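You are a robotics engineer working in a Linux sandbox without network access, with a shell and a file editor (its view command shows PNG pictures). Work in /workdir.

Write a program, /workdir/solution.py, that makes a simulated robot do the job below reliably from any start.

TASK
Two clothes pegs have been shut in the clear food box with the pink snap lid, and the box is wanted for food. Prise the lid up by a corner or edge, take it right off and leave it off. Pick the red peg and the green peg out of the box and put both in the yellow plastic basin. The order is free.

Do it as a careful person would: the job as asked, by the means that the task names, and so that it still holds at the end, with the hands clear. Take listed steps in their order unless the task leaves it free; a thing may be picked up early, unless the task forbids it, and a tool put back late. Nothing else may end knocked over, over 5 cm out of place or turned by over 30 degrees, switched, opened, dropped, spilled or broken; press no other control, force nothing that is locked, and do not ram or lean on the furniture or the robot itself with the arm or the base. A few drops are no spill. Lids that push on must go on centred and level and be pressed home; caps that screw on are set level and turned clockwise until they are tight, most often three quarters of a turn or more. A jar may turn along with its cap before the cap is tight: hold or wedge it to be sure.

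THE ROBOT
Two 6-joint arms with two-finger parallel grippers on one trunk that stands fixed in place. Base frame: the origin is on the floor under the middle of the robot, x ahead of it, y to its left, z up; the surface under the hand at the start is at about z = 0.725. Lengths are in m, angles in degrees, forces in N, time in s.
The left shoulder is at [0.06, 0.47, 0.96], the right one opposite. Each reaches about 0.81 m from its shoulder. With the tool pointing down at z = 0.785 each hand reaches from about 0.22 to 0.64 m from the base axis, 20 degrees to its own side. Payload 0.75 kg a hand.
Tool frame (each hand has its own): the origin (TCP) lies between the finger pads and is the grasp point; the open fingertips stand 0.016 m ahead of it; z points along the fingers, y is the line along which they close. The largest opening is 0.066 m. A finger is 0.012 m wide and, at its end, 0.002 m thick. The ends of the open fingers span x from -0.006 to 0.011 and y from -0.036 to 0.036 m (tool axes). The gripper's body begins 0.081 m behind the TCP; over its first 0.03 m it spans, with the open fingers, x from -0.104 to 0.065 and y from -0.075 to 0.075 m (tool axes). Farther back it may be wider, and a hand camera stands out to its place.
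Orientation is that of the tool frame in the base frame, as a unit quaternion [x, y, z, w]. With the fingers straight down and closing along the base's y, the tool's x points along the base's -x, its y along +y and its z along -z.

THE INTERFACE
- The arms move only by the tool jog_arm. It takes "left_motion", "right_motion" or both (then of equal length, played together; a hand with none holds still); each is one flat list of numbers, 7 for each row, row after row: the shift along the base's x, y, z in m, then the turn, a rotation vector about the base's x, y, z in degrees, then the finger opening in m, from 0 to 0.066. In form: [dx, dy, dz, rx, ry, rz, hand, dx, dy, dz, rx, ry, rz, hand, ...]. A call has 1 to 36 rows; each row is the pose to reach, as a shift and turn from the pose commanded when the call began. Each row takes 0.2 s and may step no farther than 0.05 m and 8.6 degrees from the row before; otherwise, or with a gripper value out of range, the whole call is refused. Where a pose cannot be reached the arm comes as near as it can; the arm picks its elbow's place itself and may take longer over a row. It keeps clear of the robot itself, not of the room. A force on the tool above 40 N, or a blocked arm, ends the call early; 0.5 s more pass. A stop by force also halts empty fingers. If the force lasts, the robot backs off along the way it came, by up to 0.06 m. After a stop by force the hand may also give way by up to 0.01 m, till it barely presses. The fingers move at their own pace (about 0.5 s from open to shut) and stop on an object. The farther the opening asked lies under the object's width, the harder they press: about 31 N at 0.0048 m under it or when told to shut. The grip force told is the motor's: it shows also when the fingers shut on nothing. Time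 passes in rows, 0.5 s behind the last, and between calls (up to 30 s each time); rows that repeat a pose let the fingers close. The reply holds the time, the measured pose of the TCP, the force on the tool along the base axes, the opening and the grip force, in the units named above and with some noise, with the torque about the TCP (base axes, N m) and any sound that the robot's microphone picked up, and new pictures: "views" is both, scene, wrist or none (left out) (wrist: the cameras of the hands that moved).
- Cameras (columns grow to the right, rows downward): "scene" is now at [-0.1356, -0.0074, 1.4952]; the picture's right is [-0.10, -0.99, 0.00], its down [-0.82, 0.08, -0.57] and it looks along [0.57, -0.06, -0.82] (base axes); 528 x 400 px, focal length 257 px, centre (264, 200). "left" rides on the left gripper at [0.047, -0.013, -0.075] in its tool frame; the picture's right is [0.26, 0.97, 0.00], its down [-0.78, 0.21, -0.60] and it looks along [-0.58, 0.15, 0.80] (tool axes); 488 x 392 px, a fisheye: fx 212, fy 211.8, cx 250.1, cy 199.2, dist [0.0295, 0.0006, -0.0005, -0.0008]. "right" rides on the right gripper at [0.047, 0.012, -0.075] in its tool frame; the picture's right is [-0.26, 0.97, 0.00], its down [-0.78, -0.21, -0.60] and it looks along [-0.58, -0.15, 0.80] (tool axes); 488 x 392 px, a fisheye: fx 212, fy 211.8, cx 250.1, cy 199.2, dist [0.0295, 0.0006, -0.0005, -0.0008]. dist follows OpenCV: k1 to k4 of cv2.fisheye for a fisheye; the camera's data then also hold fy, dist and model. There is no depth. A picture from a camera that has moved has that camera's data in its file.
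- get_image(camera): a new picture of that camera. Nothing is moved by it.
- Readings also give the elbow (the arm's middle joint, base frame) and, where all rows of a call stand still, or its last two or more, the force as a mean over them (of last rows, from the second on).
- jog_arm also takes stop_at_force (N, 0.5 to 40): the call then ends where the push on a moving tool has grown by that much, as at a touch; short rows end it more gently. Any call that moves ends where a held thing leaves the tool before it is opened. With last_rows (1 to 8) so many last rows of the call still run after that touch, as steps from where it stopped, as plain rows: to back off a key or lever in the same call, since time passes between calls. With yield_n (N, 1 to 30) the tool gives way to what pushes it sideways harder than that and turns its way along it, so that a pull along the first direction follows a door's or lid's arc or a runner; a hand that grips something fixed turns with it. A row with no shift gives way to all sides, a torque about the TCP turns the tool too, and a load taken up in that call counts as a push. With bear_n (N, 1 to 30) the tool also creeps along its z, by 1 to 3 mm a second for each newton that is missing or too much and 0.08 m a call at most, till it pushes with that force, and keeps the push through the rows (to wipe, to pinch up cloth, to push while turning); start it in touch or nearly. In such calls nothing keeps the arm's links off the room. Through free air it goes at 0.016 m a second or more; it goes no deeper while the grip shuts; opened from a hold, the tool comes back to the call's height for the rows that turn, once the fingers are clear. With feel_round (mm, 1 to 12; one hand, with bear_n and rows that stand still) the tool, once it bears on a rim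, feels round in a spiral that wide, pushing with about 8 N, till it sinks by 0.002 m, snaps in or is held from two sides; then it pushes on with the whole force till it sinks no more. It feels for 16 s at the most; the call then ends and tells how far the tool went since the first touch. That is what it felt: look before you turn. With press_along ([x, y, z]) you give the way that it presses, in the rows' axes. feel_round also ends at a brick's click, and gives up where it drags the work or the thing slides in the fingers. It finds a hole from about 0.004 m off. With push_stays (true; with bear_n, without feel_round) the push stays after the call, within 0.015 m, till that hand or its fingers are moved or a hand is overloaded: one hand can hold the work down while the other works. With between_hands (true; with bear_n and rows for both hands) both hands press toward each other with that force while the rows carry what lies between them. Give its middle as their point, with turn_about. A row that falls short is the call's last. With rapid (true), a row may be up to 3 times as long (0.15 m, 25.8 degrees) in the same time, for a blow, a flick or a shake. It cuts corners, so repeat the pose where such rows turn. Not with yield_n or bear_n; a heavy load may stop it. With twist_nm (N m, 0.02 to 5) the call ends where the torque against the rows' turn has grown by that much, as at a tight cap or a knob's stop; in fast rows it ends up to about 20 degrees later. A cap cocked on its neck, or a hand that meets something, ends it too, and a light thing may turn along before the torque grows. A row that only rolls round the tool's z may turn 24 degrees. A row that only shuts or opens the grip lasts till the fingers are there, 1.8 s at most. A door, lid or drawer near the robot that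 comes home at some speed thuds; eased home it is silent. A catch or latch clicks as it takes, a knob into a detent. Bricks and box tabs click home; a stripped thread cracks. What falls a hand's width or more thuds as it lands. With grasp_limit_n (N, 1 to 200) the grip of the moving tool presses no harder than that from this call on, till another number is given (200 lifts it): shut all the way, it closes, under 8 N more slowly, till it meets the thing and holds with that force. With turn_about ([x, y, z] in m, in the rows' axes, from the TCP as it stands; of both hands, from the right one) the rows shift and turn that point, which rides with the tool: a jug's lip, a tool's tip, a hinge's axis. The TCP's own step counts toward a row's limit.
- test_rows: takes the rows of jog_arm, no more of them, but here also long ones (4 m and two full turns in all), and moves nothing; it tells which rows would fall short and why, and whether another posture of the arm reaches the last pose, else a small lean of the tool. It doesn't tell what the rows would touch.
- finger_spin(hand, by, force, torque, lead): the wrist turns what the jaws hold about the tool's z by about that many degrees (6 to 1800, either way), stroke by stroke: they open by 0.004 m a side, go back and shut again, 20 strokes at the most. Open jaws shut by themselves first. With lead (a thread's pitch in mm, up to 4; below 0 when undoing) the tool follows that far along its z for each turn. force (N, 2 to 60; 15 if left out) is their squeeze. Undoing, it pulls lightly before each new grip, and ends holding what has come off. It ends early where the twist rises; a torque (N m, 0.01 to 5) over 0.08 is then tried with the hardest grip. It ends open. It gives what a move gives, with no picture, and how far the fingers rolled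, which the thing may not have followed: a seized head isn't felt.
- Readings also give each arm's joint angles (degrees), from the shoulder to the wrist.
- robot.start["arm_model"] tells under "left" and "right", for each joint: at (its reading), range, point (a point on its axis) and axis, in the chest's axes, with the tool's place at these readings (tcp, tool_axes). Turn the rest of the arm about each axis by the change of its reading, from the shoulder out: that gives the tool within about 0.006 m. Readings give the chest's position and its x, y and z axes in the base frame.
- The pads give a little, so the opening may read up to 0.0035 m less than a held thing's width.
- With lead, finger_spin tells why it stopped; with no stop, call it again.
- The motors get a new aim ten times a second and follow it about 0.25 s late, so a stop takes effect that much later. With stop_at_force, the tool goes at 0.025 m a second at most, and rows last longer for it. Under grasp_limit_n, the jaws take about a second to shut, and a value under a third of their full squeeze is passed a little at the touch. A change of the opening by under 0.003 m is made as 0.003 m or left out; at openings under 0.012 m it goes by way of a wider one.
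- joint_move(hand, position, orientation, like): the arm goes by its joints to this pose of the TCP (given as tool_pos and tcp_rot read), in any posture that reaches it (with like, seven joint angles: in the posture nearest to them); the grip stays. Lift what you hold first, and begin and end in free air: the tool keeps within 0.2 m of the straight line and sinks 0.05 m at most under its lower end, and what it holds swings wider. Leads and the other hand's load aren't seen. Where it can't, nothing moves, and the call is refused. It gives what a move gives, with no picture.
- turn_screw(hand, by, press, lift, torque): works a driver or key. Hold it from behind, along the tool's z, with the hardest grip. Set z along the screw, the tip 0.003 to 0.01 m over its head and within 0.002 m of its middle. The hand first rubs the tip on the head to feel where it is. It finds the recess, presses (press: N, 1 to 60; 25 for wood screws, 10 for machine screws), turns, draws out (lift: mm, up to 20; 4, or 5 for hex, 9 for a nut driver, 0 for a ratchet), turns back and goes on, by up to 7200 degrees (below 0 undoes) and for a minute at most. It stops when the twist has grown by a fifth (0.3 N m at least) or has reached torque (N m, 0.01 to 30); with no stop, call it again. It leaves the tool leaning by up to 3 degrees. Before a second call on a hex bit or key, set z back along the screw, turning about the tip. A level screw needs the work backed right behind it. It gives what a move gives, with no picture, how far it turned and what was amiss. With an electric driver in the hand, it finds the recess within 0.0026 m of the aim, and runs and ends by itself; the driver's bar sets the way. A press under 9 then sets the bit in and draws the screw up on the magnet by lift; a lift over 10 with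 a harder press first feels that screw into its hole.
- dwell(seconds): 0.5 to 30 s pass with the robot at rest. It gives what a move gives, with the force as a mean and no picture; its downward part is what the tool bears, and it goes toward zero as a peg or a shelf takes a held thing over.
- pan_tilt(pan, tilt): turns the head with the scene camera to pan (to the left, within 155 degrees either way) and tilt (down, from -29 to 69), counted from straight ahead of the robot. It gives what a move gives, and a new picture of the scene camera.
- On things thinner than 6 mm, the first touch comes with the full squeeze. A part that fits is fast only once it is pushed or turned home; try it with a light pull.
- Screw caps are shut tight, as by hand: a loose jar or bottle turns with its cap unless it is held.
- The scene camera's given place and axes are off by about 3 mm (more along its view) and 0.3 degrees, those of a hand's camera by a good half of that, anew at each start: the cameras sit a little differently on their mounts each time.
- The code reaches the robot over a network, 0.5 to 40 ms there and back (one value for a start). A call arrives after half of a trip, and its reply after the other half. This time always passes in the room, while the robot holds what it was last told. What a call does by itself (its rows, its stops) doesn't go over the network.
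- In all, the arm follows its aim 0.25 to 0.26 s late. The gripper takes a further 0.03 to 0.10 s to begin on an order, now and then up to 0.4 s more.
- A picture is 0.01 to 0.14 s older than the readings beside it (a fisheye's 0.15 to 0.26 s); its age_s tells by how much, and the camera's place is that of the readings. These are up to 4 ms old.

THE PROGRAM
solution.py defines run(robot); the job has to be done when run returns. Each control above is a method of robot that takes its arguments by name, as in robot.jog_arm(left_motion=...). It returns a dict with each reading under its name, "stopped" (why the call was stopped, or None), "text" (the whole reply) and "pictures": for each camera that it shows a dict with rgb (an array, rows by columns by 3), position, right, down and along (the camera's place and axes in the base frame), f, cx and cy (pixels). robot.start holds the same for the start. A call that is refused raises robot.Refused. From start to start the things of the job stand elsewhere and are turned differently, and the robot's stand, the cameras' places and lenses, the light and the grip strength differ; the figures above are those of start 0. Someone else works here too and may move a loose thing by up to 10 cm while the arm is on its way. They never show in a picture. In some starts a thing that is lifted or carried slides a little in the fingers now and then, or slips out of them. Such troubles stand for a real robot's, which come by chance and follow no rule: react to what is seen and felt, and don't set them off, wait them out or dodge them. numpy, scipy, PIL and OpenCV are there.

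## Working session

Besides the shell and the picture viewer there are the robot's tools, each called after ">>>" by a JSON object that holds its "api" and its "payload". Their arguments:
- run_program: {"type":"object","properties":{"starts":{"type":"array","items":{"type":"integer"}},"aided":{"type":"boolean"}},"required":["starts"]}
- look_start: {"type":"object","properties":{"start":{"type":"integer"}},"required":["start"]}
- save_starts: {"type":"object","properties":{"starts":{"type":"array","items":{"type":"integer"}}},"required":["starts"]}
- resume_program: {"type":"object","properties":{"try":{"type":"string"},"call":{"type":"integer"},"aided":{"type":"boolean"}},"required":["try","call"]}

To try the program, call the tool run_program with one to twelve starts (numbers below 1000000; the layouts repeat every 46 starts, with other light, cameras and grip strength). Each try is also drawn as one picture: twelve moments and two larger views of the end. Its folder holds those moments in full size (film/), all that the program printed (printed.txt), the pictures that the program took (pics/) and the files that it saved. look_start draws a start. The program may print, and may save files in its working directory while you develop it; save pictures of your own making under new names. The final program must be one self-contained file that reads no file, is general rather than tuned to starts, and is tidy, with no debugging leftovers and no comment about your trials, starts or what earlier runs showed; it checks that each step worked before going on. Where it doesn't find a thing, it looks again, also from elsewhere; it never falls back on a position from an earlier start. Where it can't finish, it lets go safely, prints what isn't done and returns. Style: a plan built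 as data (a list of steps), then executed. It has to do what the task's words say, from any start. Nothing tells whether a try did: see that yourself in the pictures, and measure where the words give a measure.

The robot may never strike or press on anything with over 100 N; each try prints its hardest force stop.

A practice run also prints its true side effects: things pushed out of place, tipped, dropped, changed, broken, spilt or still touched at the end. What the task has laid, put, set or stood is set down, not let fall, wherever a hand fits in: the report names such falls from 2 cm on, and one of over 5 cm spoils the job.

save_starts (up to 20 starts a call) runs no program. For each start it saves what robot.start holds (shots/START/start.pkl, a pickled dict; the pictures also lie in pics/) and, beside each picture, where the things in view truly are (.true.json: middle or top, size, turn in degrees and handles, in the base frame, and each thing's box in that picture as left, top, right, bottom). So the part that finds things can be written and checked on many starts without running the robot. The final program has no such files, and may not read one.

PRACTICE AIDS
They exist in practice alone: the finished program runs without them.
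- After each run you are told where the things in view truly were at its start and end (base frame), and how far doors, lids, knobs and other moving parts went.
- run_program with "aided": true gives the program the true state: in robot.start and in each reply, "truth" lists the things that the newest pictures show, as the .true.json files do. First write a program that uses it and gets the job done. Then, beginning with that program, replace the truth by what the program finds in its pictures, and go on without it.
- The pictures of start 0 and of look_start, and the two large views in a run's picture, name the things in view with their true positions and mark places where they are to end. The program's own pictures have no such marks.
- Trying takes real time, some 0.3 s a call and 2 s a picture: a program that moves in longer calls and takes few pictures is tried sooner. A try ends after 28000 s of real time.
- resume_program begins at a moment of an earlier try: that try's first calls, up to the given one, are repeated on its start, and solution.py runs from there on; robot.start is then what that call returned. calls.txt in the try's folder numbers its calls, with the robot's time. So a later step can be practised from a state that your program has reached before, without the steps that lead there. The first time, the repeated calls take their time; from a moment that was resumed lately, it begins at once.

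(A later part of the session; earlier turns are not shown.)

```bash
cd /workdir && sed -n 760,1300p solution.py
```

```text
    """A pose of the lid, turned back toward the way the box stood before the hands turned it."""
    return Pose(lid.position, turn(-np.clip(job.upset[5], -15, 15) * UP) @ lid.rotation)


def push_route(arm, lid, touch, shift, depth):
    """The route of a hand that pushes by this much in the lid's axes, with its fingertips so far under the lid."""
    shift = shift * arm.mirror
    axis = np.argmax(np.abs(shift[:2]))
    length, way = abs(shift[axis]), np.sign(shift[axis]) * LEVEL[axis]
    course = way + np.clip(shift / length - way, -0.2, 0.2) * [1, 1, 0]
    wall = -WALLS[axis] * course - depth * UP
    path = [wall - 0.036 * way + (depth + 0.05) * UP, wall - 0.026 * way,
            wall + length * course, wall + length * course - 0.015 * way]
    return route_to(arm, lid, [touch._replace(rotation=turn((bearing(way) + 90) * UP) @ touch.rotation)], path)


def push(job, shift, depth=0.03):
    """Push the box if a hand gets behind it, by choice with two fingertips apart so that it goes square."""
    routes = (push_route(arm, squared(job, job.lid), touch, shift, depth) for touch in PUSHES for arm in job.arms)
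    route = next(filter(None, routes), None)
    if route is None:
        return
    arm = route.arm
    route.begin(squared(job, job.lid))
    lid = squared(job, route.sight(job.lid))
    job.handled = True
    arm.reach(route.pose(lid, 1), tries=3, near=0.003, pace=0.015)
    arm.reach(route.pose(lid, 2), tries=2, near=0.003, pace=0.005)
    arm.reach(route.pose(lid, 3))
    arm.reach(hover(arm.tool, 0.05))
    survey(job)


def prise_routes(job, lid):
    """Routes of the prising and the backing hand, for each way round that is in reach and clear of the basin."""
    ways = [(route_to(priser, lid, PRISES, PRISE_PATH), route_to(backer, lid, BACKINGS, BACK_PATH))
            for priser, backer in (job.arms, job.arms[::-1])]
    return [(prise, back) for prise, back in ways if prise and back
            and apart(prise.pose(lid, 2).at([0, 0, -0.1]), job.basin.position) > 0.14]


def bring_in_reach(job):
    """Push the box toward the right hand if that cannot get to it.

    Before a long push it is drawn in, which keeps the left hand clear of what the box stands on.
    """
    for _ in range(4):
        distance = next((distance for distance in np.arange(0, 0.2, 0.005)
                         if prise_routes(job, Pose(job.lid.at([0, -distance, 0]), job.lid.rotation))), None)
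        if distance is None:
            break
        if distance == 0:
            return
        if distance > 0.02 and job.upset[:3] @ job.box.rotation[:, 0] > -0.01:
            push(job, -np.clip(0.55 * distance, 0.02, 0.033) * LEVEL[0])
        else:
            push(job, -(distance + 0.013) * LEVEL[1])
    raise Setback("the box is out of the right hand's reach")


def squeeze(job):
    """The force between the hands along the box, from the efforts of the turrets, which rub least."""
    levers = [-arm.mirror[1] * arm.chain.levers(arm.angles)[0, :2] for arm in job.arms]
    return np.linalg.solve(levers, [arm.efforts[0] for arm in job.arms]) @ job.box.rotation[:2, 1]


def clamp_box(job):
    """Press the hands toward each other; returns the joints' aims and the changes that end the pressure.

    The turrets make up the force and keep the hands from sliding along the walls.  In the right arm,
    which is the more stretched, every move jolts the force reading, so the left one finishes alone.
    """
    def span():
        return job.box.local(job.left.tip) - job.box.local(job.right.tip)

    first_span, last = span(), 0
    aims = first_aims = np.array([arm.angles + np.r_[arm.play, 0, 0, 0] for arm in job.arms])
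    for stage, force in enumerate(CLAMP_FORCE * np.array([0.15, 0.4, 0.7, 1, 1, 1, 1])):
        slip, gap, _ = span() - first_span
        lack = force - squeeze(job)
        if abs(slip) > 0.018 or gap < -0.016 or (stage == 6 and lack > force / 2):
            job.jog_both(aims, first_aims - aims)
            raise Setback("the box does not stay between the hands")
        if force == last and lack < 1.5:
            break
        changes = np.zeros((2, 6))
        for arm, shares, change in zip(job.arms, CLAMP_SHARES, changes):
            levers = arm.chain.levers(arm.angles)[:, :3] @ job.box.rotation[:, 1]
            torques = -arm.mirror[1] * levers * shares
            if force > last:
                wanted = np.r_[lack * torques[0], (force - last) * torques[1:]]
                wanted[1:3] += (last * torques - arm.efforts)[1:3] / (stage + 1.5)
                wanted[0] -= 0.35 * slip / levers[0] * Chain.STIFFNESS[0]
            else:
                wanted = 1.5 * lack * torques * (arm is job.left)
            change[:] = np.degrees(wanted / Chain.STIFFNESS)
        job.jog_both(aims, changes)
        aims, last = aims + changes, force
    return aims, first_aims - aims


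def prise_lid(job):
    """Clamp the box endwise between the hands and spread the fingers of one under the lid's edge.

    The lower finger holds the wall down while the upper one lifts the lid.
    """
    if job.lid_state != "shut":
        return
    bring_in_reach(job)
    ways = prise_routes(job, job.lid)
    prise, back = ways[job.prise_count // 2 % len(ways)]
    prise.begin(job.lid)
    back.begin(job.lid)

    lid = back.sight(job.lid)
    back.arm.reach(back.pose(lid, 1), tries=2, near=0.005)
    lid = see_lid(back.arm, lid, CLOSE_SPREAD, 0.02)
    job.handled = True
    for stage in (2, 3):
        back.arm.reach(back.pose(lid, stage), tries=2, near=0.003, pace=0.012)

    lid = prise.sight(job.lid)
    prise.arm.reach(prise.pose(lid, 1), tries=3, near=0.002, pace=0.012)
    lid = see_lid(prise.arm, lid, HAND_SPREAD, 0.02)
    lid = raised(lid, -0.003 * (job.prise_count % 2))
    job.prise_count += 1
    for stage in (2, 3):
        prise.arm.reach(prise.pose(lid, stage), tries=3, near=0.002, pace=0.012)

    release = clamp_box(job)
    for opening in (0.022, 0.032, 0.044):
        if job.lid_state == "shut":
            prise.arm.grip(opening)
    prise.arm.grip(prise.arm.opening + 0.007)  # a lid that has only just let go would snap back
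    job.jog_both(*release)
    outward = prise.arm.mirror[1] * job.box.rotation[:, 1]
    back.arm.slide(-0.015 * outward, tries=2, near=0.005, pace=0.008)
    prise.arm.grip(prise.touch.opening)  # lowers the lid and draws the fingertip out of its groove
    prise.arm.slide(0.03 * outward, tries=2, near=0.005, pace=0.008)
    back.arm.reach(hover(back.arm.tool, 0.05), tries=2, near=0.015, pace=0.015)
    survey(job)
    if job.lid_state == "shut":
        raise Setback("the lid did not pop")


def return_box(job):
    for _ in range(2):
        back = -job.upset[:3] @ squared(job, job.box).rotation - LATER_SHOVE
        if np.linalg.norm(back[:2]) > 0.036 or abs(job.upset[5]) > 22:
            push(job, back * max(1, 0.015 / np.linalg.norm(back[:2])))


def lay_poses(place, roll):
    """Tool poses that lay a lid, held by its end, down on the table at a level pose."""
    return [tool_pose(place.at([0, 0.07, height]), place.rotation @ aim(-90, pitch, roll))
            for height, pitch in LAY_PATH]


def lid_place(job, roll):
    """The nearest stretch of bare table that has room for the lid and the hand behind it."""
    footprint = np.vstack([ring(0.058, 0.08, 0, 5), [(0, y, 0) for y in np.arange(-0.06, 0.17, 0.02)]])
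    places = [Pose(np.array([job.box.position[0] + x, job.box.position[1] + y, TABLE_Z]), turn(heading * UP))
              for x in np.arange(-0.14, 0.15, 0.02) for y in np.arange(0.2, 0.45, 0.02) for heading in (0, 25)]

    def cost(place):
        room = min(job.table.room_at(place.at(footprint)).min(), 0.03)
        return apart(place.position, job.box.position) + 0.002 * place.heading - 10 * room

    for place in sorted(places, key=cost):
        if job.left.can_reach(*lay_poses(raised(place, job.left.sag), roll)):
            return raised(place, job.left.sag)
    raise Setback("there is no place for the lid")


def lay_lid(job):
    """Set the held lid's far end on the table, then ease the grip and tip the hand out from under it."""
    left = job.left
    roll = 90 if left.tool.rotation[2, 1] > 0 else 270
    place = lid_place(job, roll)
    first, *rest = lay_poses(place, roll)
    left.reach(raised(first, max(0.05, left.tip[2] - first.at(TIP)[2])), pace=0.025)
    left.reach(first, tries=3, near=0.003, pace=0.012)
    left.load = None
    left.grip(0.016)
    for pose in rest:
        left.reach(pose, pace=0.006)
    left.grip(0.026)
    left.slide(0.03 * place.rotation[:, 1] + 0.006 * UP, pace=0.008)


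def lift_lid(job):
    """Pinch the loose lid by its end and lift it clear of the box."""
    left = job.left
    pinch = need_route(left, job.lid, PINCHES, PINCH_PATH)
    pinch.begin(job.lid)
    lid = pinch.sight(job.lid)
    left.reach(pinch.pose(lid, 1), tries=3, near=0.002, pace=0.02)
    lid = see_lid(left, lid, CLOSE_SPREAD, 0.02)
    job.handled = True
    left.reach(pinch.pose(lid, 2), tries=3, near=0.002, pace=0.006)
    left.grip(0)
    if job.lid_state == "shut" or not left.holds(0.004, 0.016):
        job.pinch_missed = job.lid_state != "shut"
        left.grip(pinch.touch.opening)
        raise Setback("the fingers did not get the loose lid")
    if job.lid_state == "loose":
        left.sag = left.tip[2] - LID_Z - 0.005
    left.load, job.lid_state = "lid", "lifted"
    left.slide(0.075 * UP, tries=2, near=0.01, pace=0.01)
    if not pegs_on(left.look(), box_floor(job)):
        free_box(left)


def free_box(arm):
    """Set down a box that has come along, wedged between the lid and the lower finger, and lift the lid again."""
    arm.slide(-0.06 * UP, tries=2, near=0.003, pace=0.01)
    arm.grip(0.014)
    arm.grip(0)
    arm.slide(0.06 * UP, tries=2, near=0.01, pace=0.01)


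def lid_is_off(job):
    """A lid whose middle is beyond the walls cannot be lying on the box."""
    beyond = np.abs(job.box.local(job.lid.position))[:2] - WALLS
    return job.lid_state == "lifted" and beyond.max() > 0.02


def remove_lid(job):
    if not job.left.load:
        if lid_is_off(job):
            return
        short = max(0, -job.box.local(job.lid.position)[1])
        if job.pinch_missed or short > 0.008:  # a lid that has jumped or fallen back has no end that stands out
            push(job, (short + 0.02) * LEVEL[1], depth=0.003)
            job.pinch_missed = False
        prise_lid(job)
        return_box(job)
        lift_lid(job)
    lay_lid(job)
    survey(job)
    if not lid_is_off(job):
        raise Setback("the lid is still at the box")


# ------------------------------------------------------------------ the pegs

EASY_LEAN, BASIN_LEAN, MOST_LEAN = 18, 33, 45
# The looks on the way down to a peg: what `find` needs, then where to go from the grasp, in the peg's axes.
# The fingers pass the rim over the peg's middle, since its nose may lie close to a wall.
# From low down a wall may hide the peg's tails, so the last look hardly changes its height.
PEG_LOOKS = [((PEG_SPREAD, 0.2, 0.5), (-0.02, 0, 0.08)),
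             ((PEG_SPREAD, 0.03, 0.5), (-0.009, 0, 0.029)),
             (((8, 8, 1, 1, 1, 4), 0.015, 0.2), (0, 0, 0.029))]


def near_headings(heading):
    return [heading + change for change in (0, 30, -30, 60, -60, 90, -90)]


def box_floor(job):
    return job.box.position + (BOX_FLOOR_Z - LID_Z) * UP


def basin_floor(basin):
    return basin.position - BASIN_DEPTH * UP


def serves(arm, point, lean):
    return arm.upright(point, near_headings(0), lean) is not None


def nearest_arm(job, point):
    return min(job.arms, key=lambda arm: apart(arm.chain.shoulder, point))


def patches(picture, colour, z, near):
    """Rough poses of the patches of a peg's colour that are no larger than a peg, the nearest first."""
    found = []
    for blob in picture.blobs(PEGS[colour], least=3 if picture.fisheye is None else 25):
        points = picture.on_level(np.argwhere(blob)[:, ::-1], z)
        if np.ptp(points, axis=0).max() < 0.1:
            found.append(blob_poses(picture, PEGS[colour], blob, z)[0])
    return sorted(found, key=lambda peg: apart(peg.position, near))


def pegs_on(picture, floor):
    """The colours of the pegs that are seen on the floor of the box or the basin."""
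    return {colour for colour in PEGS
            if any(apart(peg.position, floor) < 0.055 for peg in patches(picture, colour, floor[2] + 0.01, floor))}


def expect_peg(job, colour):
    """Where to look for a peg: where it last was or, failing that, where the head camera sees its colour."""
    in_box = Pose(box_floor(job) + PEG_HEIGHT / 2 * UP, job.box.rotation)
    last, missed = job.pegs.get(colour, in_box), job.missed[colour]
    if not missed:
        return last

    def untried(places):
        return [place for place in places if apart(place.position, last.position) < 0.5
                and all(apart(place.position, other) > 0.04 for other in missed)]

    for picture in job.head_views():
        for place in untried(patches(picture, colour, TABLE_Z + 0.025, last.position)):
            return place
    return (untried([Pose(basin_floor(job.basin), LEVEL), in_box]) + [last])[0]


def go_over(job, arm, point, heading, height):
    """Send a free hand to look down on a point, with the other one out of its way."""
    for other in job.arms:
        if other is not arm:
            other.park()
    rotation = arm.upright(point, near_headings((heading + 90) % 180 - 90), MOST_LEAN)
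    if rotation is None:
        raise Setback(f"the {arm.side} hand does not reach there")
    arm.travel(hover(tool_pose(point, rotation), height))


def grasp_pose(arm, peg, other):
    """Fingers across the peg between its spring and its nose, where they best clear the other peg."""
    def clearance(offset):
        if other is None:
            return 0
        fingers = peg.at([offset + (x, y, 0) for x in (-0.009, 0, 0.009) for y in (-0.014, 0.014)])
        limbs = other.at([(x, side * (0.005 - min(x, 0) / 5), 0)
                          for x in np.linspace(-0.031, 0.031, 21) for side in (-1, 1)])
        return min(0.007, min(apart(finger, limb) for finger in fingers for limb in limbs))

    offsets = np.array([(x, y, 0) for x in (0.007, 0.01, 0.013, 0.016) for y in (0, 0.002, -0.002)])
    point = peg.levelled().at(max(offsets, key=clearance) - PEG_HEIGHT / 2 * UP)
    headings = sorted((peg.heading, peg.heading + 180), key=lambda h: -aim(h, 90)[:, 0] @ arm.tool.rotation[:, 0])
    rotation = arm.upright(point, headings, MOST_LEAN)
    if rotation is None:
        raise Setback(f"the {arm.side} hand does not reach the peg")
    return tool_pose(point, rotation)


def pick_peg(job, arm, colour, expected):
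    """Come down on a peg in stages, looking anew at each, pinch it and lift it."""
    other_colour, = set(PEGS) - {colour}
    arm.opening = 0.026
    go_over(job, arm, expected.position, expected.heading, 0.12)
    peg, other = expected, None
    for tolerances, offset in PEG_LOOKS:
        picture = arm.look()
        seen = find(picture, PEGS[colour], peg.levelled(), *tolerances)
        if seen is None:
            if peg is expected:
                job.missed[colour].append(expected.position)
            raise Setback(f"the {arm.side} hand does not see the {colour} peg where it was")
        peg = job.pegs[colour] = seen
        job.missed[colour] = []
        other = find(picture, PEGS[other_colour], other or peg, PEG_SPREAD, 0.07) or other
        grasp = grasp_pose(arm, peg, other)
        waypoint = Pose(grasp.position + peg.levelled().rotation @ offset, grasp.rotation)
        arm.reach(waypoint, tries=3, near=0.002, pace=0.015)
    arm.sink(grasp)
    arm.grip(0)
    if not arm.holds(0.004, 0.019):
        arm.grip(0.026)
        raise Setback(f"the fingers did not get the {colour} peg")
    arm.load, arm.held = colour, grasp.inverse().carry(peg)
    floor = BOX_FLOOR_Z if apart(peg.position, job.box.position) < 0.13 else TABLE_Z
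    arm.sag = np.clip(arm.tip[2] - floor, -0.005, 0.03)
    arm.rise(0.09)


def setting_pose(arm, point, rotation):
    """The tool pose that has the middle of the held peg over a point, with the fingertips at its height."""
    return tool_pose(point + rotation @ (TIP - arm.held.position) * [1, 1, 0], rotation)


def carry(arm, point, height):
    """Take the held peg over a point at a safe height; returns the hand's orientation there."""
    rotation = arm.upright(point, near_headings(bearing(-arm.tool.rotation[:, 0])), MOST_LEAN)
    if rotation is None:
        raise Setback(f"the {arm.side} hand does not reach the place for the peg")
    above = hover(setting_pose(arm, point, rotation), height)
    safe = max(above.position[2], LID_Z + 0.06)
    if arm.tool.position[2] < safe - 0.02:
        arm.slide((safe - arm.tool.position[2]) * UP)
    arm.reach(Pose(np.r_[above.position[:2], safe], rotation), tries=2, near=0.01, pace=0.025)
    return rotation


def set_down(job, arm, point, rotation):
    """Lower the held peg till it touches down at about this point, let go and draw back."""
    tool = setting_pose(arm, point, rotation)
    for height in (arm.tool.position[2] - tool.position[2], 0.03):
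        arm.reach(raised(tool, height), tries=2, near=0.003, pace=0.015)
    if not arm.sink(tool):
        raise Setback("the peg did not touch down")
    job.pegs[arm.load], arm.load = arm.tool.carry(arm.held), None
    arm.grip(0.024)
    arm.rise(0.06)


def table_spot(job, arms):
    """A place of bare table, away from the box and the basin, that these arms reach with the least stretch."""
    points = job.table.points[::2, ::2].reshape(-1, 3)

    def distances(place):
        return np.linalg.norm((points - place)[:, :2], axis=1)

    room = job.table.room_at(points)
    stretch = np.max([distances(arm.chain.shoulder) for arm in arms], axis=0)
    lacks = [1.5 * (0.07 - room), 0.2 - distances(job.box.position), 0.13 - distances(job.basin.position)]
    order = np.argsort(np.maximum(stretch, 0.58) + 0.05 * stretch + 3 * np.maximum(lacks, 0).sum(axis=0))
    possible = (points[:, 0] > STAND_X + 0.04) & (room > 0.018) & (stretch < 0.68)
    for point in points[order[possible[order]]]:
        if all(serves(arm, point, BASIN_LEAN) for arm in arms):
            return point
    raise Setback("there is no place on the table for the peg")


def put_on_table(job, arm, arms):
    spot = table_spot(job, arms) + arm.sag * UP
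    set_down(job, arm, spot, carry(arm, spot, 0.1))


def see_basin(arm, expected, within):
    picture = arm.look()
    basin = arm.see(picture, BASIN, expected.levelled(), BASIN_SPREAD, within)
    return basin, pegs_on(picture, basin_floor(basin))


def put_in_basin(job, arm):
    colour = arm.load
    carry(arm, basin_floor(job.basin), 0.15)
    basin, _ = see_basin(arm, job.basin, arm.doubt)
    rotation = carry(arm, basin_floor(basin), 0.12)
    aside = rotation @ [0, 0.011 if colour == "green" else -0.011, 0.02] * [1, 1, 0]  # room for the leaning fingers
    arm.reach(hover(setting_pose(arm, basin_floor(basin) + aside, rotation), 0.08), tries=2, near=0.005, pace=0.02)
    basin, _ = see_basin(arm, basin, 0.025)
    set_down(job, arm, basin_floor(basin) + aside, rotation)
    arm.reach(hover(setting_pose(arm, basin_floor(basin), rotation), 0.11), tries=2, near=0.015)
    if colour not in see_basin(arm, basin, 0.1)[1]:
        raise Setback(f"the {colour} peg is not seen in the basin")


def pegs_in_basin(job):
    arm = nearest_arm(job, job.basin.position)
    arm.opening = WIDEST
    go_over(job, arm, basin_floor(job.basin), 0, 0.13)
    return see_basin(arm, job.basin, arm.doubt)[1]


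def move_peg(job, colour):
    """Take a peg to the basin, handing it on by way of the table if one arm cannot do it all."""
    basin = basin_floor(job.basin)
    for _ in range(3):
        arm = next((arm for arm in job.arms if arm.load == colour), None)
        if arm is None:
            peg = expect_peg(job, colour)
            if apart(peg.position, basin) < 0.1 and colour in pegs_in_basin(job):
                return
            arm = nearest_arm(job, basin)
            if not serves(arm, peg.position, EASY_LEAN if apart(peg.position, job.box.position) < 0.13 else BASIN_LEAN):
                arm = nearest_arm(job, peg.position)
            pick_peg(job, arm, colour, peg)
        if arm is nearest_arm(job, basin) or serves(arm, basin, BASIN_LEAN):
            put_in_basin(job, arm)
            return
        put_on_table(job, arm, job.arms)
    raise Setback(f"the {colour} peg did not get to the basin")


def check_pegs(job):
    """Look into the basin once more and fetch a peg that is not there."""
    for colour in set(PEGS) - pegs_in_basin(job):
        move_peg(job, colour)
        raise Setback(f"the {colour} peg had to be fetched again")


# ------------------------------------------------------------------ the plan

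def clear_hands(job):
    for arm in job.arms:
        arm.park()


def regroup(job):
    """After a setback: note what was lost, draw the hands back the way they came and take a fresh look."""
    for arm in job.arms:
        if arm.load and not arm.holds(0.003, 0.02):
            if arm.load in PEGS:
                job.pegs[arm.load] = Pose(np.r_[arm.tip[:2], BOX_FLOOR_Z], LEVEL)
            arm.load = None
        if arm.load == "lid":
            return
        if arm.tip[2] < LID_Z + 0.03:
            arm.reach(hover(arm.tool, 0.05), tries=2, near=0.015, pace=0.015)
    survey(job)


def let_go(job):
    """Set down whatever is still held and draw the hands back."""
    for arm in job.arms:
        if arm.load == "lid":
            lay_lid(job)
        elif arm.load:
            put_on_table(job, arm, [arm])
    clear_hands(job)


Step = namedtuple("Step", "title action arguments tries")

PLAN = [
    Step("find the box and the basin", survey, (), 2),
    Step("prise the lid up", prise_lid, (), 7),
    Step("push the box back", return_box, (), 3),
    Step("take the lid off", remove_lid, (), 6),
    Step("put the green peg in the basin", move_peg, ("green",), 8),
    Step("put the red peg in the basin", move_peg, ("red",), 8),
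    Step("check the basin", check_pegs, (), 4),
    Step("clear the hands", clear_hands, (), 2),
]
GIVE_UP = Step("let go", let_go, (), 3)


def carry_out(job, step):
    for attempt in range(step.tries):
        try:
            if attempt:
                regroup(job)
            step.action(job, *step.arguments)
            return True
        except (Setback, ValueError, cv2.error) as setback:  # a degenerate picture can upset a fit
            print(f"{step.title}: {setback}")
    return False


def run(robot):
    job = Job(robot)
    for index, step in enumerate(PLAN):
        if not carry_out(job, step):
            carry_out(job, GIVE_UP)
            print("Not done:", "; ".join(step.title for step in PLAN[index:]))
            return
    print("Done: the lid is off and both pegs are in the basin.")
```

>>> {"api": "run_program", "payload": {"starts": [334,335,336,337,338,339,340,341,342,343,344,345]}}

```text
start 334: the program ran to its end; ended at 220 s after 180 calls; force stops 0; side effects: none; picture: runs/099_start334/film.png
truly, at the start (base frame, m): food box middle [0.4, 0.246, 0.789], turned 90.0 degrees; plastic basin middle [0.352, -0.042, 0.751], turned 116.0 degrees; lid middle [0.4, 0.246, 0.816], turned 90.0 degrees; round chopping board middle [0.42, 0.246, 0.742], turned 90.0 degrees; clothes peg middle [0.601, 0.44, 0.73], turned 90.0 degrees; clothes peg jaw middle [0.601, 0.451, 0.73], turned to -0.0 degrees (shut 0.0, open 26.0)
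truly, at the end (base frame, m): food box middle [0.407, 0.236, 0.789], turned 91.0 degrees; clothes peg middle [0.339, -0.041, 0.734], turned 87.0 degrees; plastic basin middle [0.349, -0.025, 0.751], turned 116.0 degrees; clothes peg middle [0.341, -0.003, 0.731], turned 2.0 degrees; lid middle [0.366, 0.503, 0.73], turned 92.0 degrees; tea cup middle [0.501, -0.569, 0.781], turned 90.0 degrees; tea cup middle [0.508, -0.645, 0.781], turned 90.0 degrees; tea cup middle [0.572, -0.648, 0.781], turned 90.0 degrees; garlic clove middle [0.485, -0.77, 0.732], turned 111.0 degrees; teapot lid middle [0.668, -0.616, 0.888], turned -120.0 degrees; garlic clove middle [0.526, -0.772, 0.732], turned 161.0 degrees; tea tray middle [0.615, -0.5, 0.742], turned 87.0 degrees; teapot middle [0.669, -0.613, 0.818], turned -120.0 degrees; stone pestle middle [0.584, -0.799, 0.8], turned 90.0 degrees; round chopping board middle [0.42, 0.246, 0.742], turned 90.0 degrees
truly, parts that move: clothes peg jaw turns from 0 (shut) to 26 (open) degrees: -0 at the start, -0 to -0 on the way, -0 at the end; clothes peg jaw turns from 0 (shut) to 26 (open) degrees: -0 at the start, -0 to -0 on the way, -0 at the end; clothes peg jaw turns from 0 (shut) to 26 (open) degrees: -0 at the start, -0 to -0 on the way, -0 at the end; clothes peg jaw turns from 0 (shut) to 26 (open) degrees: -0 at the start, -0 to -0 on the way, -0 at the end; clothes peg jaw turns from 0 (shut) to 26 (open) degrees: -0 at the start, -0 to -0 on the way, -0 at the end; clothes peg jaw turns from 0 (shut) to 26 (open) degrees: -0 at the start, -0 to -0 on the way, -0 at the end; clothes peg jaw turns from 0 (shut) to 26 (open) degrees: -0 at the start, -0 to -0 on the way, -0 at the end; clothes peg jaw turns from 0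 (shut) to 26 (open) degrees: -0 at the start, -0 to -0 on the way, -0 at the end
Done: the lid is off and both pegs are in the basin.

start 335: the program ran to its end; ended at 311 s after 257 calls; force stops 0; side effects: none; picture: runs/099_start335/film.png
truly, at the start (base frame, m): food box middle [0.416, 0.05, 0.789], turned 90.0 degrees; plastic basin middle [0.529, -0.24, 0.751], turned -21.0 degrees; lid middle [0.416, 0.05, 0.816], turned 90.0 degrees; round chopping board middle [0.436, 0.05, 0.742], turned 90.0 degrees; clothes peg middle [0.617, 0.244, 0.73], turned 90.0 degrees; clothes peg jaw middle [0.617, 0.255, 0.73], turned to -0.0 degrees (shut 0.0, open 26.0)
truly, at the end (base frame, m): food box middle [0.422, 0.028, 0.789], turned 93.0 degrees; clothes peg middle [0.515, -0.262, 0.734], turned 86.0 degrees; plastic basin middle [0.525, -0.247, 0.751], turned -21.0 degrees; tea cup middle [0.451, -0.619, 0.781], turned 90.0 degrees; tea cup middle [0.458, -0.695, 0.781], turned 90.0 degrees; tea cup middle [0.522, -0.698, 0.781], turned 90.0 degrees; teapot lid middle [0.618, -0.666, 0.888], turned -120.0 degrees; tea tray middle [0.565, -0.55, 0.742], turned 87.0 degrees; teapot middle [0.619, -0.663, 0.818], turned -120.0 degrees; lid middle [0.404, 0.296, 0.73], turned 86.0 degrees; stone pestle middle [0.534, -0.849, 0.8], turned 90.0 degrees
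truly, parts that move: clothes peg jaw turns from 0 (shut) to 26 (open) degrees: -0 at the start, -0 to -0 on the way, -0 at the end; clothes peg jaw turns from 0 (shut) to 26 (open) degrees: -0 at the start, -0 to -0 on the way, -0 at the end; clothes peg jaw turns from 0 (shut) to 26 (open) degrees: -0 at the start, -0 to -0 on the way, -0 at the end; clothes peg jaw turns from 0 (shut) to 26 (open) degrees: -0 at the start, -0 to -0 on the way, -0 at the end; clothes peg jaw turns from 0 (shut) to 26 (open) degrees: -0 at the start, -0 to -0 on the way, -0 at the end; clothes peg jaw turns from 0 (shut) to 26 (open) degrees: -0 at the start, -0 to -0 on the way, -0 at the end; clothes peg jaw turns from 0 (shut) to 26 (open) degrees: -0 at the start, -0 to -0 on the way, -0 at the end; clothes peg jaw turns from 0 (shut) to 26 (open) degrees: -0 at the start, -0 to -0 on the way, -0 at the end
Done: the lid is off and both pegs are in the basin.

start 336: the program ran to its end; ended at 308 s after 257 calls; force stops 0; side effects: none; picture: runs/099_start336/film.png
truly, at the start (base frame, m): food box middle [0.513, 0.1, 0.789], turned 90.0 degrees; plastic basin middle [0.572, -0.186, 0.751], turned -117.0 degrees; lid middle [0.513, 0.1, 0.816], turned 90.0 degrees; round chopping board middle [0.533, 0.1, 0.742], turned 90.0 degrees
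truly, at the end (base frame, m): food box middle [0.518, 0.092, 0.789], turned 92.0 degrees; clothes peg middle [0.564, -0.213, 0.734], turned 88.0 degrees; plastic basin middle [0.566, -0.194, 0.751], turned -118.0 degrees; tea cup middle [0.551, -0.569, 0.781], turned 90.0 degrees; tea cup middle [0.558, -0.645, 0.781], turned 90.0 degrees; lid middle [0.451, 0.344, 0.73], turned 94.0 degrees; tea cup middle [0.622, -0.648, 0.781], turned 90.0 degrees; teapot lid middle [0.718, -0.616, 0.888], turned -120.0 degrees; garlic clove middle [0.576, -0.772, 0.732], turned 161.0 degrees; tea tray middle [0.665, -0.5, 0.742], turned 87.0 degrees; stone pestle middle [0.634, -0.799, 0.8], turned 90.0 degrees; teapot middle [0.719, -0.613, 0.818], turned -120.0 degrees
truly, parts that move: clothes peg jaw turns from 0 (shut) to 26 (open) degrees: -0 at the start, -0 to -0 on the way, -0 at the end; clothes peg jaw turns from 0 (shut) to 26 (open) degrees: -0 at the start, -0 to -0 on the way, -0 at the end; clothes peg jaw turns from 0 (shut) to 26 (open) degrees: -0 at the start, -0 to -0 on the way, -0 at the end; clothes peg jaw turns from 0 (shut) to 26 (open) degrees: -0 at the start, -0 to -0 on the way, -0 at the end; clothes peg jaw turns from 0 (shut) to 26 (open) degrees: -0 at the start, -0 to -0 on the way, -0 at the end; clothes peg jaw turns from 0 (shut) to 26 (open) degrees: -0 at the start, -0 to -0 on the way, -0 at the end; clothes peg jaw turns from 0 (shut) to 26 (open) degrees: -0 at the start, -0 to -0 on the way, -0 at the end; clothes peg jaw turns from 0 (shut) to 26 (open) degrees: -0 at the start, -0 to -0 on the way, -0 at the end
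Done: the lid is off and both pegs are in the basin.

start 337: the program ran to its end; ended at 310 s after 252 calls; force stops 0; side effects: none; picture: runs/099_start337/film.png
truly, at the start (base frame, m): food box middle [0.45, 0.148, 0.789], turned 90.0 degrees; plastic basin middle [0.574, -0.135, 0.751], turned -125.0 degrees; lid middle [0.45, 0.148, 0.816], turned 90.0 degrees; round chopping board middle [0.47, 0.148, 0.742], turned 90.0 degrees; clothes peg middle [0.651, 0.342, 0.73], turned 90.0 degrees; clothes peg jaw middle [0.651, 0.353, 0.73], turned to -0.0 degrees (shut 0.0, open 26.0)
truly, at the end (base frame, m): food box middle [0.449, 0.148, 0.789], turned 93.0 degrees; clothes peg middle [0.554, -0.158, 0.734], turned 88.0 degrees; plastic basin middle [0.565, -0.145, 0.751], turned -126.0 degrees; tea cup middle [0.551, -0.569, 0.781], turned 90.0 degrees; tea cup middle [0.558, -0.645, 0.781], turned 90.0 degrees; lid middle [0.423, 0.402, 0.73], turned 93.0 degrees; tea cup middle [0.622, -0.648, 0.781], turned 90.0 degrees; teapot lid middle [0.718, -0.616, 0.888], turned -120.0 degrees; garlic clove middle [0.576, -0.772, 0.732], turned 161.0 degrees; tea tray middle [0.665, -0.5, 0.742], turned 87.0 degrees; stone pestle middle [0.634, -0.799, 0.8], turned 90.0 degrees; teapot middle [0.719, -0.613, 0.818], turned -120.0 degrees
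truly, parts that move: clothes peg jaw turns from 0 (shut) to 26 (open) degrees: -0 at the start, -0 to -0 on the way, -0 at the end; clothes peg jaw turns from 0 (shut) to 26 (open) degrees: -0 at the start, -0 to -0 on the way, -0 at the end; clothes peg jaw turns from 0 (shut) to 26 (open) degrees: -0 at the start, -0 to -0 on the way, -0 at the end; clothes peg jaw turns from 0 (shut) to 26 (open) degrees: -0 at the start, -0 to -0 on the way, -0 at the end; clothes peg jaw turns from 0 (shut) to 26 (open) degrees: -0 at the start, -0 to -0 on the way, -0 at the end; clothes peg jaw turns from 0 (shut) to 26 (open) degrees: -0 at the start, -0 to -0 on the way, -0 at the end; clothes peg jaw turns from 0 (shut) to 26 (open) degrees: -0 at the start, -0 to -0 on the way, -0 at the end; clothes peg jaw turns from 0 (shut) to 26 (open) degrees: -0 at the start, -0 to -0 on the way, -0 at the end
Done: the lid is off and both pegs are in the basin.

start 338: the program ran to its end; ended at 304 s after 254 calls; force stops 0; side effects: none; picture: runs/099_start338/film.png
truly, at the start (base frame, m): food box middle [0.4, 0.149, 0.789], turned 90.0 degrees; plastic basin middle [0.517, -0.109, 0.751], turned -10.0 degrees; lid middle [0.4, 0.149, 0.816], turned 90.0 degrees; round chopping board middle [0.42, 0.149, 0.742], turned 90.0 degrees; clothes peg middle [0.601, 0.343, 0.73], turned 90.0 degrees; clothes peg jaw middle [0.601, 0.354, 0.73], turned to -0.0 degrees (shut 0.0, open 26.0)
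truly, at the end (base frame, m): food box middle [0.406, 0.123, 0.789], turned 92.0 degrees; clothes peg middle [0.493, -0.139, 0.734], turned 94.0 degrees; plastic basin middle [0.501, -0.124, 0.751], turned -9.0 degrees; clothes peg middle [0.497, -0.11, 0.734], turned 103.0 degrees; tea cup middle [0.502, -0.569, 0.781], turned 90.0 degrees; tea cup middle [0.508, -0.645, 0.781], turned 90.0 degrees; lid middle [0.378, 0.407, 0.73], turned 87.0 degrees; tea cup middle [0.573, -0.648, 0.781], turned 90.0 degrees; garlic clove middle [0.486, -0.77, 0.732], turned 111.0 degrees; teapot lid middle [0.668, -0.616, 0.888], turned -120.0 degrees; garlic clove middle [0.527, -0.772, 0.732], turned 161.0 degrees; tea tray middle [0.615, -0.5, 0.742], turned 87.0 degrees; teapot middle [0.67, -0.613, 0.818], turned -120.0 degrees; stone pestle middle [0.584, -0.799, 0.8], turned 90.0 degrees; garlic clove middle [0.525, -0.805, 0.732], turned -174.0 degrees; clothes peg jaw middle [0.601, 0.354, 0.73], turned to -0.0 degrees (shut 0.0, open 26.0)
truly, parts that move: clothes peg jaw turns from 0 (shut) to 26 (open) degrees: -0 at the start, -0 to -0 on the way, -0 at the end; clothes peg jaw turns from 0 (shut) to 26 (open) degrees: -0 at the start, -0 to -0 on the way, -0 at the end; clothes peg jaw turns from 0 (shut) to 26 (open) degrees: -0 at the start, -0 to -0 on the way, -0 at the end; clothes peg jaw turns from 0 (shut) to 26 (open) degrees: -0 at the start, -0 to -0 on the way, -0 at the end; clothes peg jaw turns from 0 (shut) to 26 (open) degrees: -0 at the start, -0 to -0 on the way, -0 at the end; clothes peg jaw turns from 0 (shut) to 26 (open) degrees: -0 at the start, -0 to -0 on the way, -0 at the end; clothes peg jaw turns from 0 (shut) to 26 (open) degrees: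 -0 at the start, -0 to -0 on the way, -0 at the end; clothes peg jaw turns from 0 (shut) to 26 (open) degrees: -0 at the start, -0 to -0 on the way, -0 at the end
Done: the lid is off and both pegs are in the basin.

start 339: the program ran to its end; ended at 315 s after 263 calls; force stops 0; side effects: none; picture: runs/099_start339/film.png
truly, at the start (base frame, m): food box middle [0.539, 0.15, 0.789], turned 90.0 degrees; plastic basin middle [0.482, -0.103, 0.751], turned -72.0 degrees; lid middle [0.539, 0.15, 0.816], turned 90.0 degrees; round chopping board middle [0.559, 0.15, 0.742], turned 90.0 degrees
truly, at the end (base frame, m): food box middle [0.543, 0.13, 0.789], turned 93.0 degrees; clothes peg middle [0.476, -0.119, 0.734], turned 92.0 degrees; plastic basin middle [0.483, -0.102, 0.751], turned -72.0 degrees; clothes peg middle [0.478, -0.093, 0.734], turned 91.0 degrees; tea cup middle [0.551, -0.519, 0.781], turned 90.0 degrees; tea cup middle [0.558, -0.595, 0.781], turned 90.0 degrees; lid middle [0.404, 0.35, 0.73], turned 90.0 degrees; tea cup middle [0.622, -0.598, 0.781], turned 90.0 degrees; garlic clove middle [0.535, -0.72, 0.732], turned 111.0 degrees; garlic clove middle [0.534, -0.754, 0.732], turned 136.0 degrees; garlic clove middle [0.576, -0.722, 0.732], turned 161.0 degrees; garlic clove middle [0.575, -0.756, 0.732], turned -174.0 degrees; teapot lid middle [0.718, -0.566, 0.888], turned -120.0 degrees; stone pestle middle [0.634, -0.749, 0.8], turned 90.0 degrees; tea tray middle [0.665, -0.45, 0.742], turned 87.0 degrees; teapot middle [0.719, -0.563, 0.818], turned -120.0 degrees
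truly, parts that move: clothes peg jaw turns from 0 (shut) to 26 (open) degrees: -0 at the start, -0 to -0 on the way, -0 at the end; clothes peg jaw turns from 0 (shut) to 26 (open) degrees: -0 at the start, -0 to -0 on the way, -0 at the end; clothes peg jaw turns from 0 (shut) to 26 (open) degrees: -0 at the start, -0 to -0 on the way, -0 at the end; clothes peg jaw turns from 0 (shut) to 26 (open) degrees: -0 at the start, -0 to -0 on the way, -0 at the end; clothes peg jaw turns from 0 (shut) to 26 (open) degrees: -0 at the start, -0 to -0 on the way, -0 at the end; clothes peg jaw turns from 0 (shut) to 26 (open) degrees: -0 at the start, -0 to -0 on the way, -0 at the end; clothes peg jaw turns from 0 (shut) to 26 (open) degrees: -0 at the start, -0 to -0 on the way, -0 at the end; clothes peg jaw turns from 0 (shut) to 26 (open) degrees: -0 at the start, -0 to -0 on the way, -0 at the end
Done: the lid is off and both pegs are in the basin.

start 340: the program ran to its end; ended at 308 s after 253 calls; force stops 0; side effects: none; picture: runs/099_start340/film.png
truly, at the start (base frame, m): food box middle [0.554, 0.1, 0.789], turned 90.0 degrees; plastic basin middle [0.521, -0.196, 0.751], turned -13.0 degrees; lid middle [0.554, 0.1, 0.816], turned 90.0 degrees; round chopping board middle [0.574, 0.1, 0.742], turned 90.0 degrees
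truly, at the end (base frame, m): food box middle [0.562, 0.077, 0.789], turned 92.0 degrees; clothes peg middle [0.51, -0.213, 0.734], turned 95.0 degrees; plastic basin middle [0.515, -0.195, 0.751], turned -14.0 degrees; tea cup middle [0.551, -0.569, 0.781], turned 90.0 degrees; tea cup middle [0.558, -0.645, 0.781], turned 90.0 degrees; lid middle [0.446, 0.327, 0.73], turned 89.0 degrees; tea cup middle [0.622, -0.648, 0.781], turned 90.0 degrees; garlic clove middle [0.535, -0.77, 0.732], turned 111.0 degrees; garlic clove middle [0.534, -0.804, 0.732], turned 136.0 degrees; teapot lid middle [0.718, -0.616, 0.888], turned -120.0 degrees; garlic clove middle [0.576, -0.772, 0.732], turned 161.0 degrees; tea tray middle [0.665, -0.5, 0.742], turned 87.0 degrees; garlic clove middle [0.575, -0.806, 0.732], turned -174.0 degrees; stone pestle middle [0.634, -0.799, 0.8], turned 90.0 degrees; teapot middle [0.719, -0.613, 0.818], turned -120.0 degrees
truly, parts that move: clothes peg jaw turns from 0 (shut) to 26 (open) degrees: -0 at the start, -0 to -0 on the way, -0 at the end; clothes peg jaw turns from 0 (shut) to 26 (open) degrees: -0 at the start, -0 to -0 on the way, -0 at the end; clothes peg jaw turns from 0 (shut) to 26 (open) degrees: -0 at the start, -0 to -0 on the way, -0 at the end; clothes peg jaw turns from 0 (shut) to 26 (open) degrees: -0 at the start, -0 to -0 on the way, -0 at the end; clothes peg jaw turns from 0 (shut) to 26 (open) degrees: -0 at the start, -0 to -0 on the way, -0 at the end; clothes peg jaw turns from 0 (shut) to 26 (open) degrees: -0 at the start, -0 to -0 on the way, -0 at the end; clothes peg jaw turns from 0 (shut) to 26 (open) degrees: -0 at the start, -0 to -0 on the way, -0 at the end; clothes peg jaw turns from 0 (shut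) to 26 (open) degrees: -0 at the start, -0 to -0 on the way, -0 at the end
Done: the lid is off and both pegs are in the basin.

start 341: the program ran to its end; ended at 310 s after 256 calls; force stops 0; side effects: none; picture: runs/099_start341/film.png
truly, at the start (base frame, m): food box middle [0.4, 0.229, 0.789], turned 90.0 degrees; plastic basin middle [0.49, -0.127, 0.751], turned 97.0 degrees; lid middle [0.4, 0.229, 0.816], turned 90.0 degrees; round chopping board middle [0.42, 0.229, 0.742], turned 90.0 degrees; clothes peg middle [0.601, 0.423, 0.73], turned 90.0 degrees; clothes peg jaw middle [0.601, 0.434, 0.73], turned to -0.0 degrees (shut 0.0, open 26.0)
truly, at the end (base frame, m): food box middle [0.406, 0.207, 0.789], turned 88.0 degrees; clothes peg middle [0.476, -0.154, 0.734], turned 89.0 degrees; plastic basin middle [0.484, -0.14, 0.751], turned 95.0 degrees; clothes peg middle [0.482, -0.126, 0.734], turned 98.0 degrees; tea cup middle [0.502, -0.569, 0.781], turned 90.0 degrees; lid middle [0.395, 0.498, 0.73], turned 92.0 degrees; tea cup middle [0.508, -0.645, 0.781], turned 90.0 degrees; tea cup middle [0.573, -0.648, 0.781], turned 90.0 degrees; garlic clove middle [0.486, -0.77, 0.732], turned 111.0 degrees; teapot lid middle [0.668, -0.616, 0.888], turned -120.0 degrees; tea tray middle [0.615, -0.5, 0.742], turned 87.0 degrees; teapot middle [0.67, -0.613, 0.818], turned -120.0 degrees; stone pestle middle [0.584, -0.799, 0.8], turned 90.0 degrees; clothes peg middle [0.601, 0.423, 0.73], turned 90.0 degrees; round chopping board middle [0.42, 0.229, 0.742], turned 90.0 degrees
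truly, parts that move: clothes peg jaw turns from 0 (shut) to 26 (open) degrees: -0 at the start, -0 to -0 on the way, -0 at the end; clothes peg jaw turns from 0 (shut) to 26 (open) degrees: -0 at the start, -0 to -0 on the way, -0 at the end; clothes peg jaw turns from 0 (shut) to 26 (open) degrees: -0 at the start, -0 to -0 on the way, -0 at the end; clothes peg jaw turns from 0 (shut) to 26 (open) degrees: -0 at the start, -0 to -0 on the way, -0 at the end; clothes peg jaw turns from 0 (shut) to 26 (open) degrees: -0 at the start, -0 to -0 on the way, -0 at the end; clothes peg jaw turns from 0 (shut) to 26 (open) degrees: -0 at the start, -0 to -0 on the way, -0 at the end; clothes peg jaw turns from 0 (shut) to 26 (open) degrees: -0 at the start, -0 to -0 on the way, -0 at the end; clothes peg jaw turns from 0 (shut) to 26 (open) degrees: -0 at the start, -0 to -0 on the way, -0 at the end
Done: the lid is off and both pegs are in the basin.

start 342: the program ran to its end; ended at 306 s after 256 calls; force stops 0; side effects: none; picture: runs/099_start342/film.png
truly, at the start (base frame, m): food box middle [0.501, 0.1, 0.789], turned 90.0 degrees; plastic basin middle [0.553, -0.188, 0.751], turned -82.0 degrees; lid middle [0.501, 0.1, 0.816], turned 90.0 degrees; round chopping board middle [0.521, 0.1, 0.742], turned 90.0 degrees; clothes peg middle [0.702, 0.294, 0.73], turned 90.0 degrees; clothes peg jaw middle [0.702, 0.305, 0.73], turned to -0.0 degrees (shut 0.0, open 26.0)
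truly, at the end (base frame, m): food box middle [0.503, 0.087, 0.789], turned 93.0 degrees; clothes peg middle [0.544, -0.21, 0.734], turned 90.0 degrees; plastic basin middle [0.55, -0.193, 0.751], turned -82.0 degrees; tea cup middle [0.551, -0.569, 0.781], turned 90.0 degrees; tea cup middle [0.558, -0.645, 0.781], turned 90.0 degrees; lid middle [0.416, 0.337, 0.73], turned 95.0 degrees; tea cup middle [0.622, -0.648, 0.781], turned 90.0 degrees; garlic clove middle [0.535, -0.77, 0.732], turned 111.0 degrees; teapot lid middle [0.718, -0.616, 0.888], turned -120.0 degrees; garlic clove middle [0.576, -0.772, 0.732], turned 161.0 degrees; tea tray middle [0.665, -0.5, 0.742], turned 87.0 degrees; garlic clove middle [0.575, -0.806, 0.732], turned -174.0 degrees; stone pestle middle [0.634, -0.799, 0.8], turned 90.0 degrees; teapot middle [0.719, -0.613, 0.818], turned -120.0 degrees
truly, parts that move: clothes peg jaw turns from 0 (shut) to 26 (open) degrees: -0 at the start, -0 to -0 on the way, -0 at the end; clothes peg jaw turns from 0 (shut) to 26 (open) degrees: -0 at the start, -0 to -0 on the way, -0 at the end; clothes peg jaw turns from 0 (shut) to 26 (open) degrees: -0 at the start, -0 to -0 on the way, -0 at the end; clothes peg jaw turns from 0 (shut) to 26 (open) degrees: -0 at the start, -0 to -0 on the way, -0 at the end; clothes peg jaw turns from 0 (shut) to 26 (open) degrees: -0 at the start, -0 to -0 on the way, -0 at the end; clothes peg jaw turns from 0 (shut) to 26 (open) degrees: -0 at the start, -0 to -0 on the way, -0 at the end; clothes peg jaw turns from 0 (shut) to 26 (open) degrees: -0 at the start, -0 to -0 on the way, -0 at the end; clothes peg jaw turns from 0 (shut) to 26 (open) degrees: -0 at the start, -0 to -0 on the way, -0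 at the end
Done: the lid is off and both pegs are in the basin.

start 343: the program ran to its end; ended at 313 s after 260 calls; force stops 0; side effects: none; picture: runs/099_start343/film.png
truly, at the start (base frame, m): food box middle [0.51, 0.15, 0.789], turned 90.0 degrees; plastic basin middle [0.541, -0.077, 0.751], turned 93.0 degrees; lid middle [0.51, 0.15, 0.816], turned 90.0 degrees; round chopping board middle [0.53, 0.15, 0.742], turned 90.0 degrees; clothes peg jaw middle [0.711, 0.355, 0.73], turned to -0.0 degrees (shut 0.0, open 26.0); clothes peg middle [0.711, 0.344, 0.73], turned 90.0 degrees; tea tray middle [0.565, -0.45, 0.742], turned 87.0 degrees
truly, at the end (base frame, m): food box middle [0.514, 0.139, 0.789], turned 89.0 degrees; clothes peg middle [0.527, -0.095, 0.734], turned 88.0 degrees; plastic basin middle [0.535, -0.081, 0.751], turned 93.0 degrees; tea cup middle [0.458, -0.595, 0.781], turned 90.0 degrees; tea cup middle [0.451, -0.519, 0.781], turned 90.0 degrees; tea cup middle [0.522, -0.598, 0.781], turned 90.0 degrees; teapot lid middle [0.618, -0.566, 0.888], turned -120.0 degrees; garlic clove middle [0.435, -0.72, 0.732], turned 111.0 degrees; lid middle [0.412, 0.376, 0.73], turned 96.0 degrees; garlic clove middle [0.476, -0.722, 0.732], turned 161.0 degrees; stone pestle middle [0.534, -0.749, 0.8], turned 90.0 degrees; garlic clove middle [0.475, -0.756, 0.732], turned -174.0 degrees; teapot middle [0.619, -0.563, 0.818], turned -120.0 degrees; tea tray middle [0.565, -0.45, 0.742], turned 87.0 degrees; stone mortar middle [0.534, -0.854, 0.767], turned 90.0 degrees
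truly, parts that move: clothes peg jaw turns from 0 (shut) to 26 (open) degrees: -0 at the start, -0 to -0 on the way, -0 at the end; clothes peg jaw turns from 0 (shut) to 26 (open) degrees: -0 at the start, -0 to -0 on the way, -0 at the end; clothes peg jaw turns from 0 (shut) to 26 (open) degrees: -0 at the start, -0 to -0 on the way, -0 at the end; clothes peg jaw turns from 0 (shut) to 26 (open) degrees: -0 at the start, -0 to -0 on the way, -0 at the end; clothes peg jaw turns from 0 (shut) to 26 (open) degrees: -0 at the start, -0 to -0 on the way, -0 at the end; clothes peg jaw turns from 0 (shut) to 26 (open) degrees: -0 at the start, -0 to -0 on the way, -0 at the end; clothes peg jaw turns from 0 (shut) to 26 (open) degrees: -0 at the start, -0 to -0 on the way, -0 at the end; clothes peg jaw turns from 0 (shut) to 26 (open) degrees: -0 at the start, -0 to -0 on the way, -0 at the end
Done: the lid is off and both pegs are in the basin.

start 344: the program ran to its end; ended at 308 s after 254 calls; force stops 0; side effects: none; picture: runs/099_start344/film.png
truly, at the start (base frame, m): food box middle [0.477, 0.1, 0.789], turned 90.0 degrees; plastic basin middle [0.584, -0.196, 0.751], turned -167.0 degrees; lid middle [0.477, 0.1, 0.816], turned 90.0 degrees; round chopping board middle [0.497, 0.1, 0.742], turned 90.0 degrees; clothes peg middle [0.678, 0.294, 0.73], turned 90.0 degrees; clothes peg jaw middle [0.678, 0.305, 0.73], turned to -0.0 degrees (shut 0.0, open 26.0)
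truly, at the end (base frame, m): food box middle [0.482, 0.082, 0.789], turned 94.0 degrees; clothes peg middle [0.574, -0.211, 0.734], turned 96.0 degrees; plastic basin middle [0.58, -0.194, 0.751], turned -168.0 degrees; tea cup middle [0.452, -0.569, 0.781], turned 90.0 degrees; tea cup middle [0.458, -0.645, 0.781], turned 90.0 degrees; tea cup middle [0.523, -0.648, 0.781], turned 90.0 degrees; teapot lid middle [0.618, -0.616, 0.888], turned -120.0 degrees; garlic clove middle [0.436, -0.77, 0.732], turned 111.0 degrees; teapot middle [0.62, -0.613, 0.818], turned -120.0 degrees; tea tray middle [0.565, -0.5, 0.742], turned 87.0 degrees; lid middle [0.373, 0.328, 0.73], turned 90.0 degrees; garlic clove middle [0.477, -0.772, 0.732], turned 161.0 degrees; garlic clove middle [0.434, -0.804, 0.732], turned 136.0 degrees; stone pestle middle [0.534, -0.799, 0.8], turned 90.0 degrees
truly, parts that move: clothes peg jaw turns from 0 (shut) to 26 (open) degrees: -0 at the start, -0 to -0 on the way, -0 at the end; clothes peg jaw turns from 0 (shut) to 26 (open) degrees: -0 at the start, -0 to -0 on the way, -0 at the end; clothes peg jaw turns from 0 (shut) to 26 (open) degrees: -0 at the start, -0 to -0 on the way, -0 at the end; clothes peg jaw turns from 0 (shut) to 26 (open) degrees: -0 at the start, -0 to -0 on the way, -0 at the end; clothes peg jaw turns from 0 (shut) to 26 (open) degrees: -0 at the start, -0 to -0 on the way, -0 at the end; clothes peg jaw turns from 0 (shut) to 26 (open) degrees: -0 at the start, -0 to -0 on the way, -0 at the end; clothes peg jaw turns from 0 (shut) to 26 (open) degrees: -0 at the start, -0 to -0 on the way, -0 at the end; clothes peg jaw turns from 0 (shut) to 26 (open) degrees: -0 at the start, -0 to -0 on the way, -0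 at the end
Done: the lid is off and both pegs are in the basin.

start 345: the program ran to its end; ended at 345 s after 272 calls; force stops 0; side effects: none; picture: runs/099_start345/film.png
truly, at the start (base frame, m): food box middle [0.582, 0.1, 0.789], turned 90.0 degrees; plastic basin middle [0.651, -0.167, 0.751], turned 65.0 degrees; lid middle [0.582, 0.1, 0.816], turned 90.0 degrees; round chopping board middle [0.602, 0.1, 0.742], turned 90.0 degrees
truly, at the end (base frame, m): food box middle [0.58, 0.089, 0.789], turned 92.0 degrees; clothes peg middle [0.643, -0.184, 0.734], turned 87.0 degrees; plastic basin middle [0.649, -0.167, 0.751], turned 65.0 degrees; tea cup middle [0.551, -0.569, 0.781], turned 90.0 degrees; tea cup middle [0.558, -0.645, 0.781], turned 90.0 degrees; tea cup middle [0.622, -0.648, 0.781], turned 90.0 degrees; lid middle [0.476, 0.329, 0.73], turned 90.0 degrees; garlic clove middle [0.535, -0.77, 0.732], turned 111.0 degrees; teapot lid middle [0.718, -0.616, 0.888], turned -120.0 degrees; garlic clove middle [0.576, -0.772, 0.732], turned 161.0 degrees; tea tray middle [0.665, -0.5, 0.742], turned 87.0 degrees; stone pestle middle [0.634, -0.799, 0.8], turned 90.0 degrees; teapot middle [0.719, -0.613, 0.818], turned -120.0 degrees
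truly, parts that move: clothes peg jaw turns from 0 (shut) to 26 (open) degrees: -0 at the start, -0 to -0 on the way, -0 at the end; clothes peg jaw turns from 0 (shut) to 26 (open) degrees: -0 at the start, -0 to -0 on the way, -0 at the end; clothes peg jaw turns from 0 (shut) to 26 (open) degrees: -0 at the start, -0 to -0 on the way, -0 at the end; clothes peg jaw turns from 0 (shut) to 26 (open) degrees: -0 at the start, -0 to -0 on the way, -0 at the end; clothes peg jaw turns from 0 (shut) to 26 (open) degrees: -0 at the start, -0 to -0 on the way, -0 at the end; clothes peg jaw turns from 0 (shut) to 26 (open) degrees: -0 at the start, -0 to -0 on the way, -0 at the end; clothes peg jaw turns from 0 (shut) to 26 (open) degrees: -0 at the start, -0 to -0 on the way, -0 at the end; clothes peg jaw turns from 0 (shut) to 26 (open) degrees: -0 at the start, -0 to -0 on the way, -0 at the end
put the green peg in the basin: something is under the right hand
put the red peg in the basin: the left hand does not see the red peg where it was
Done: the lid is off and both pegs are in the basin.
```

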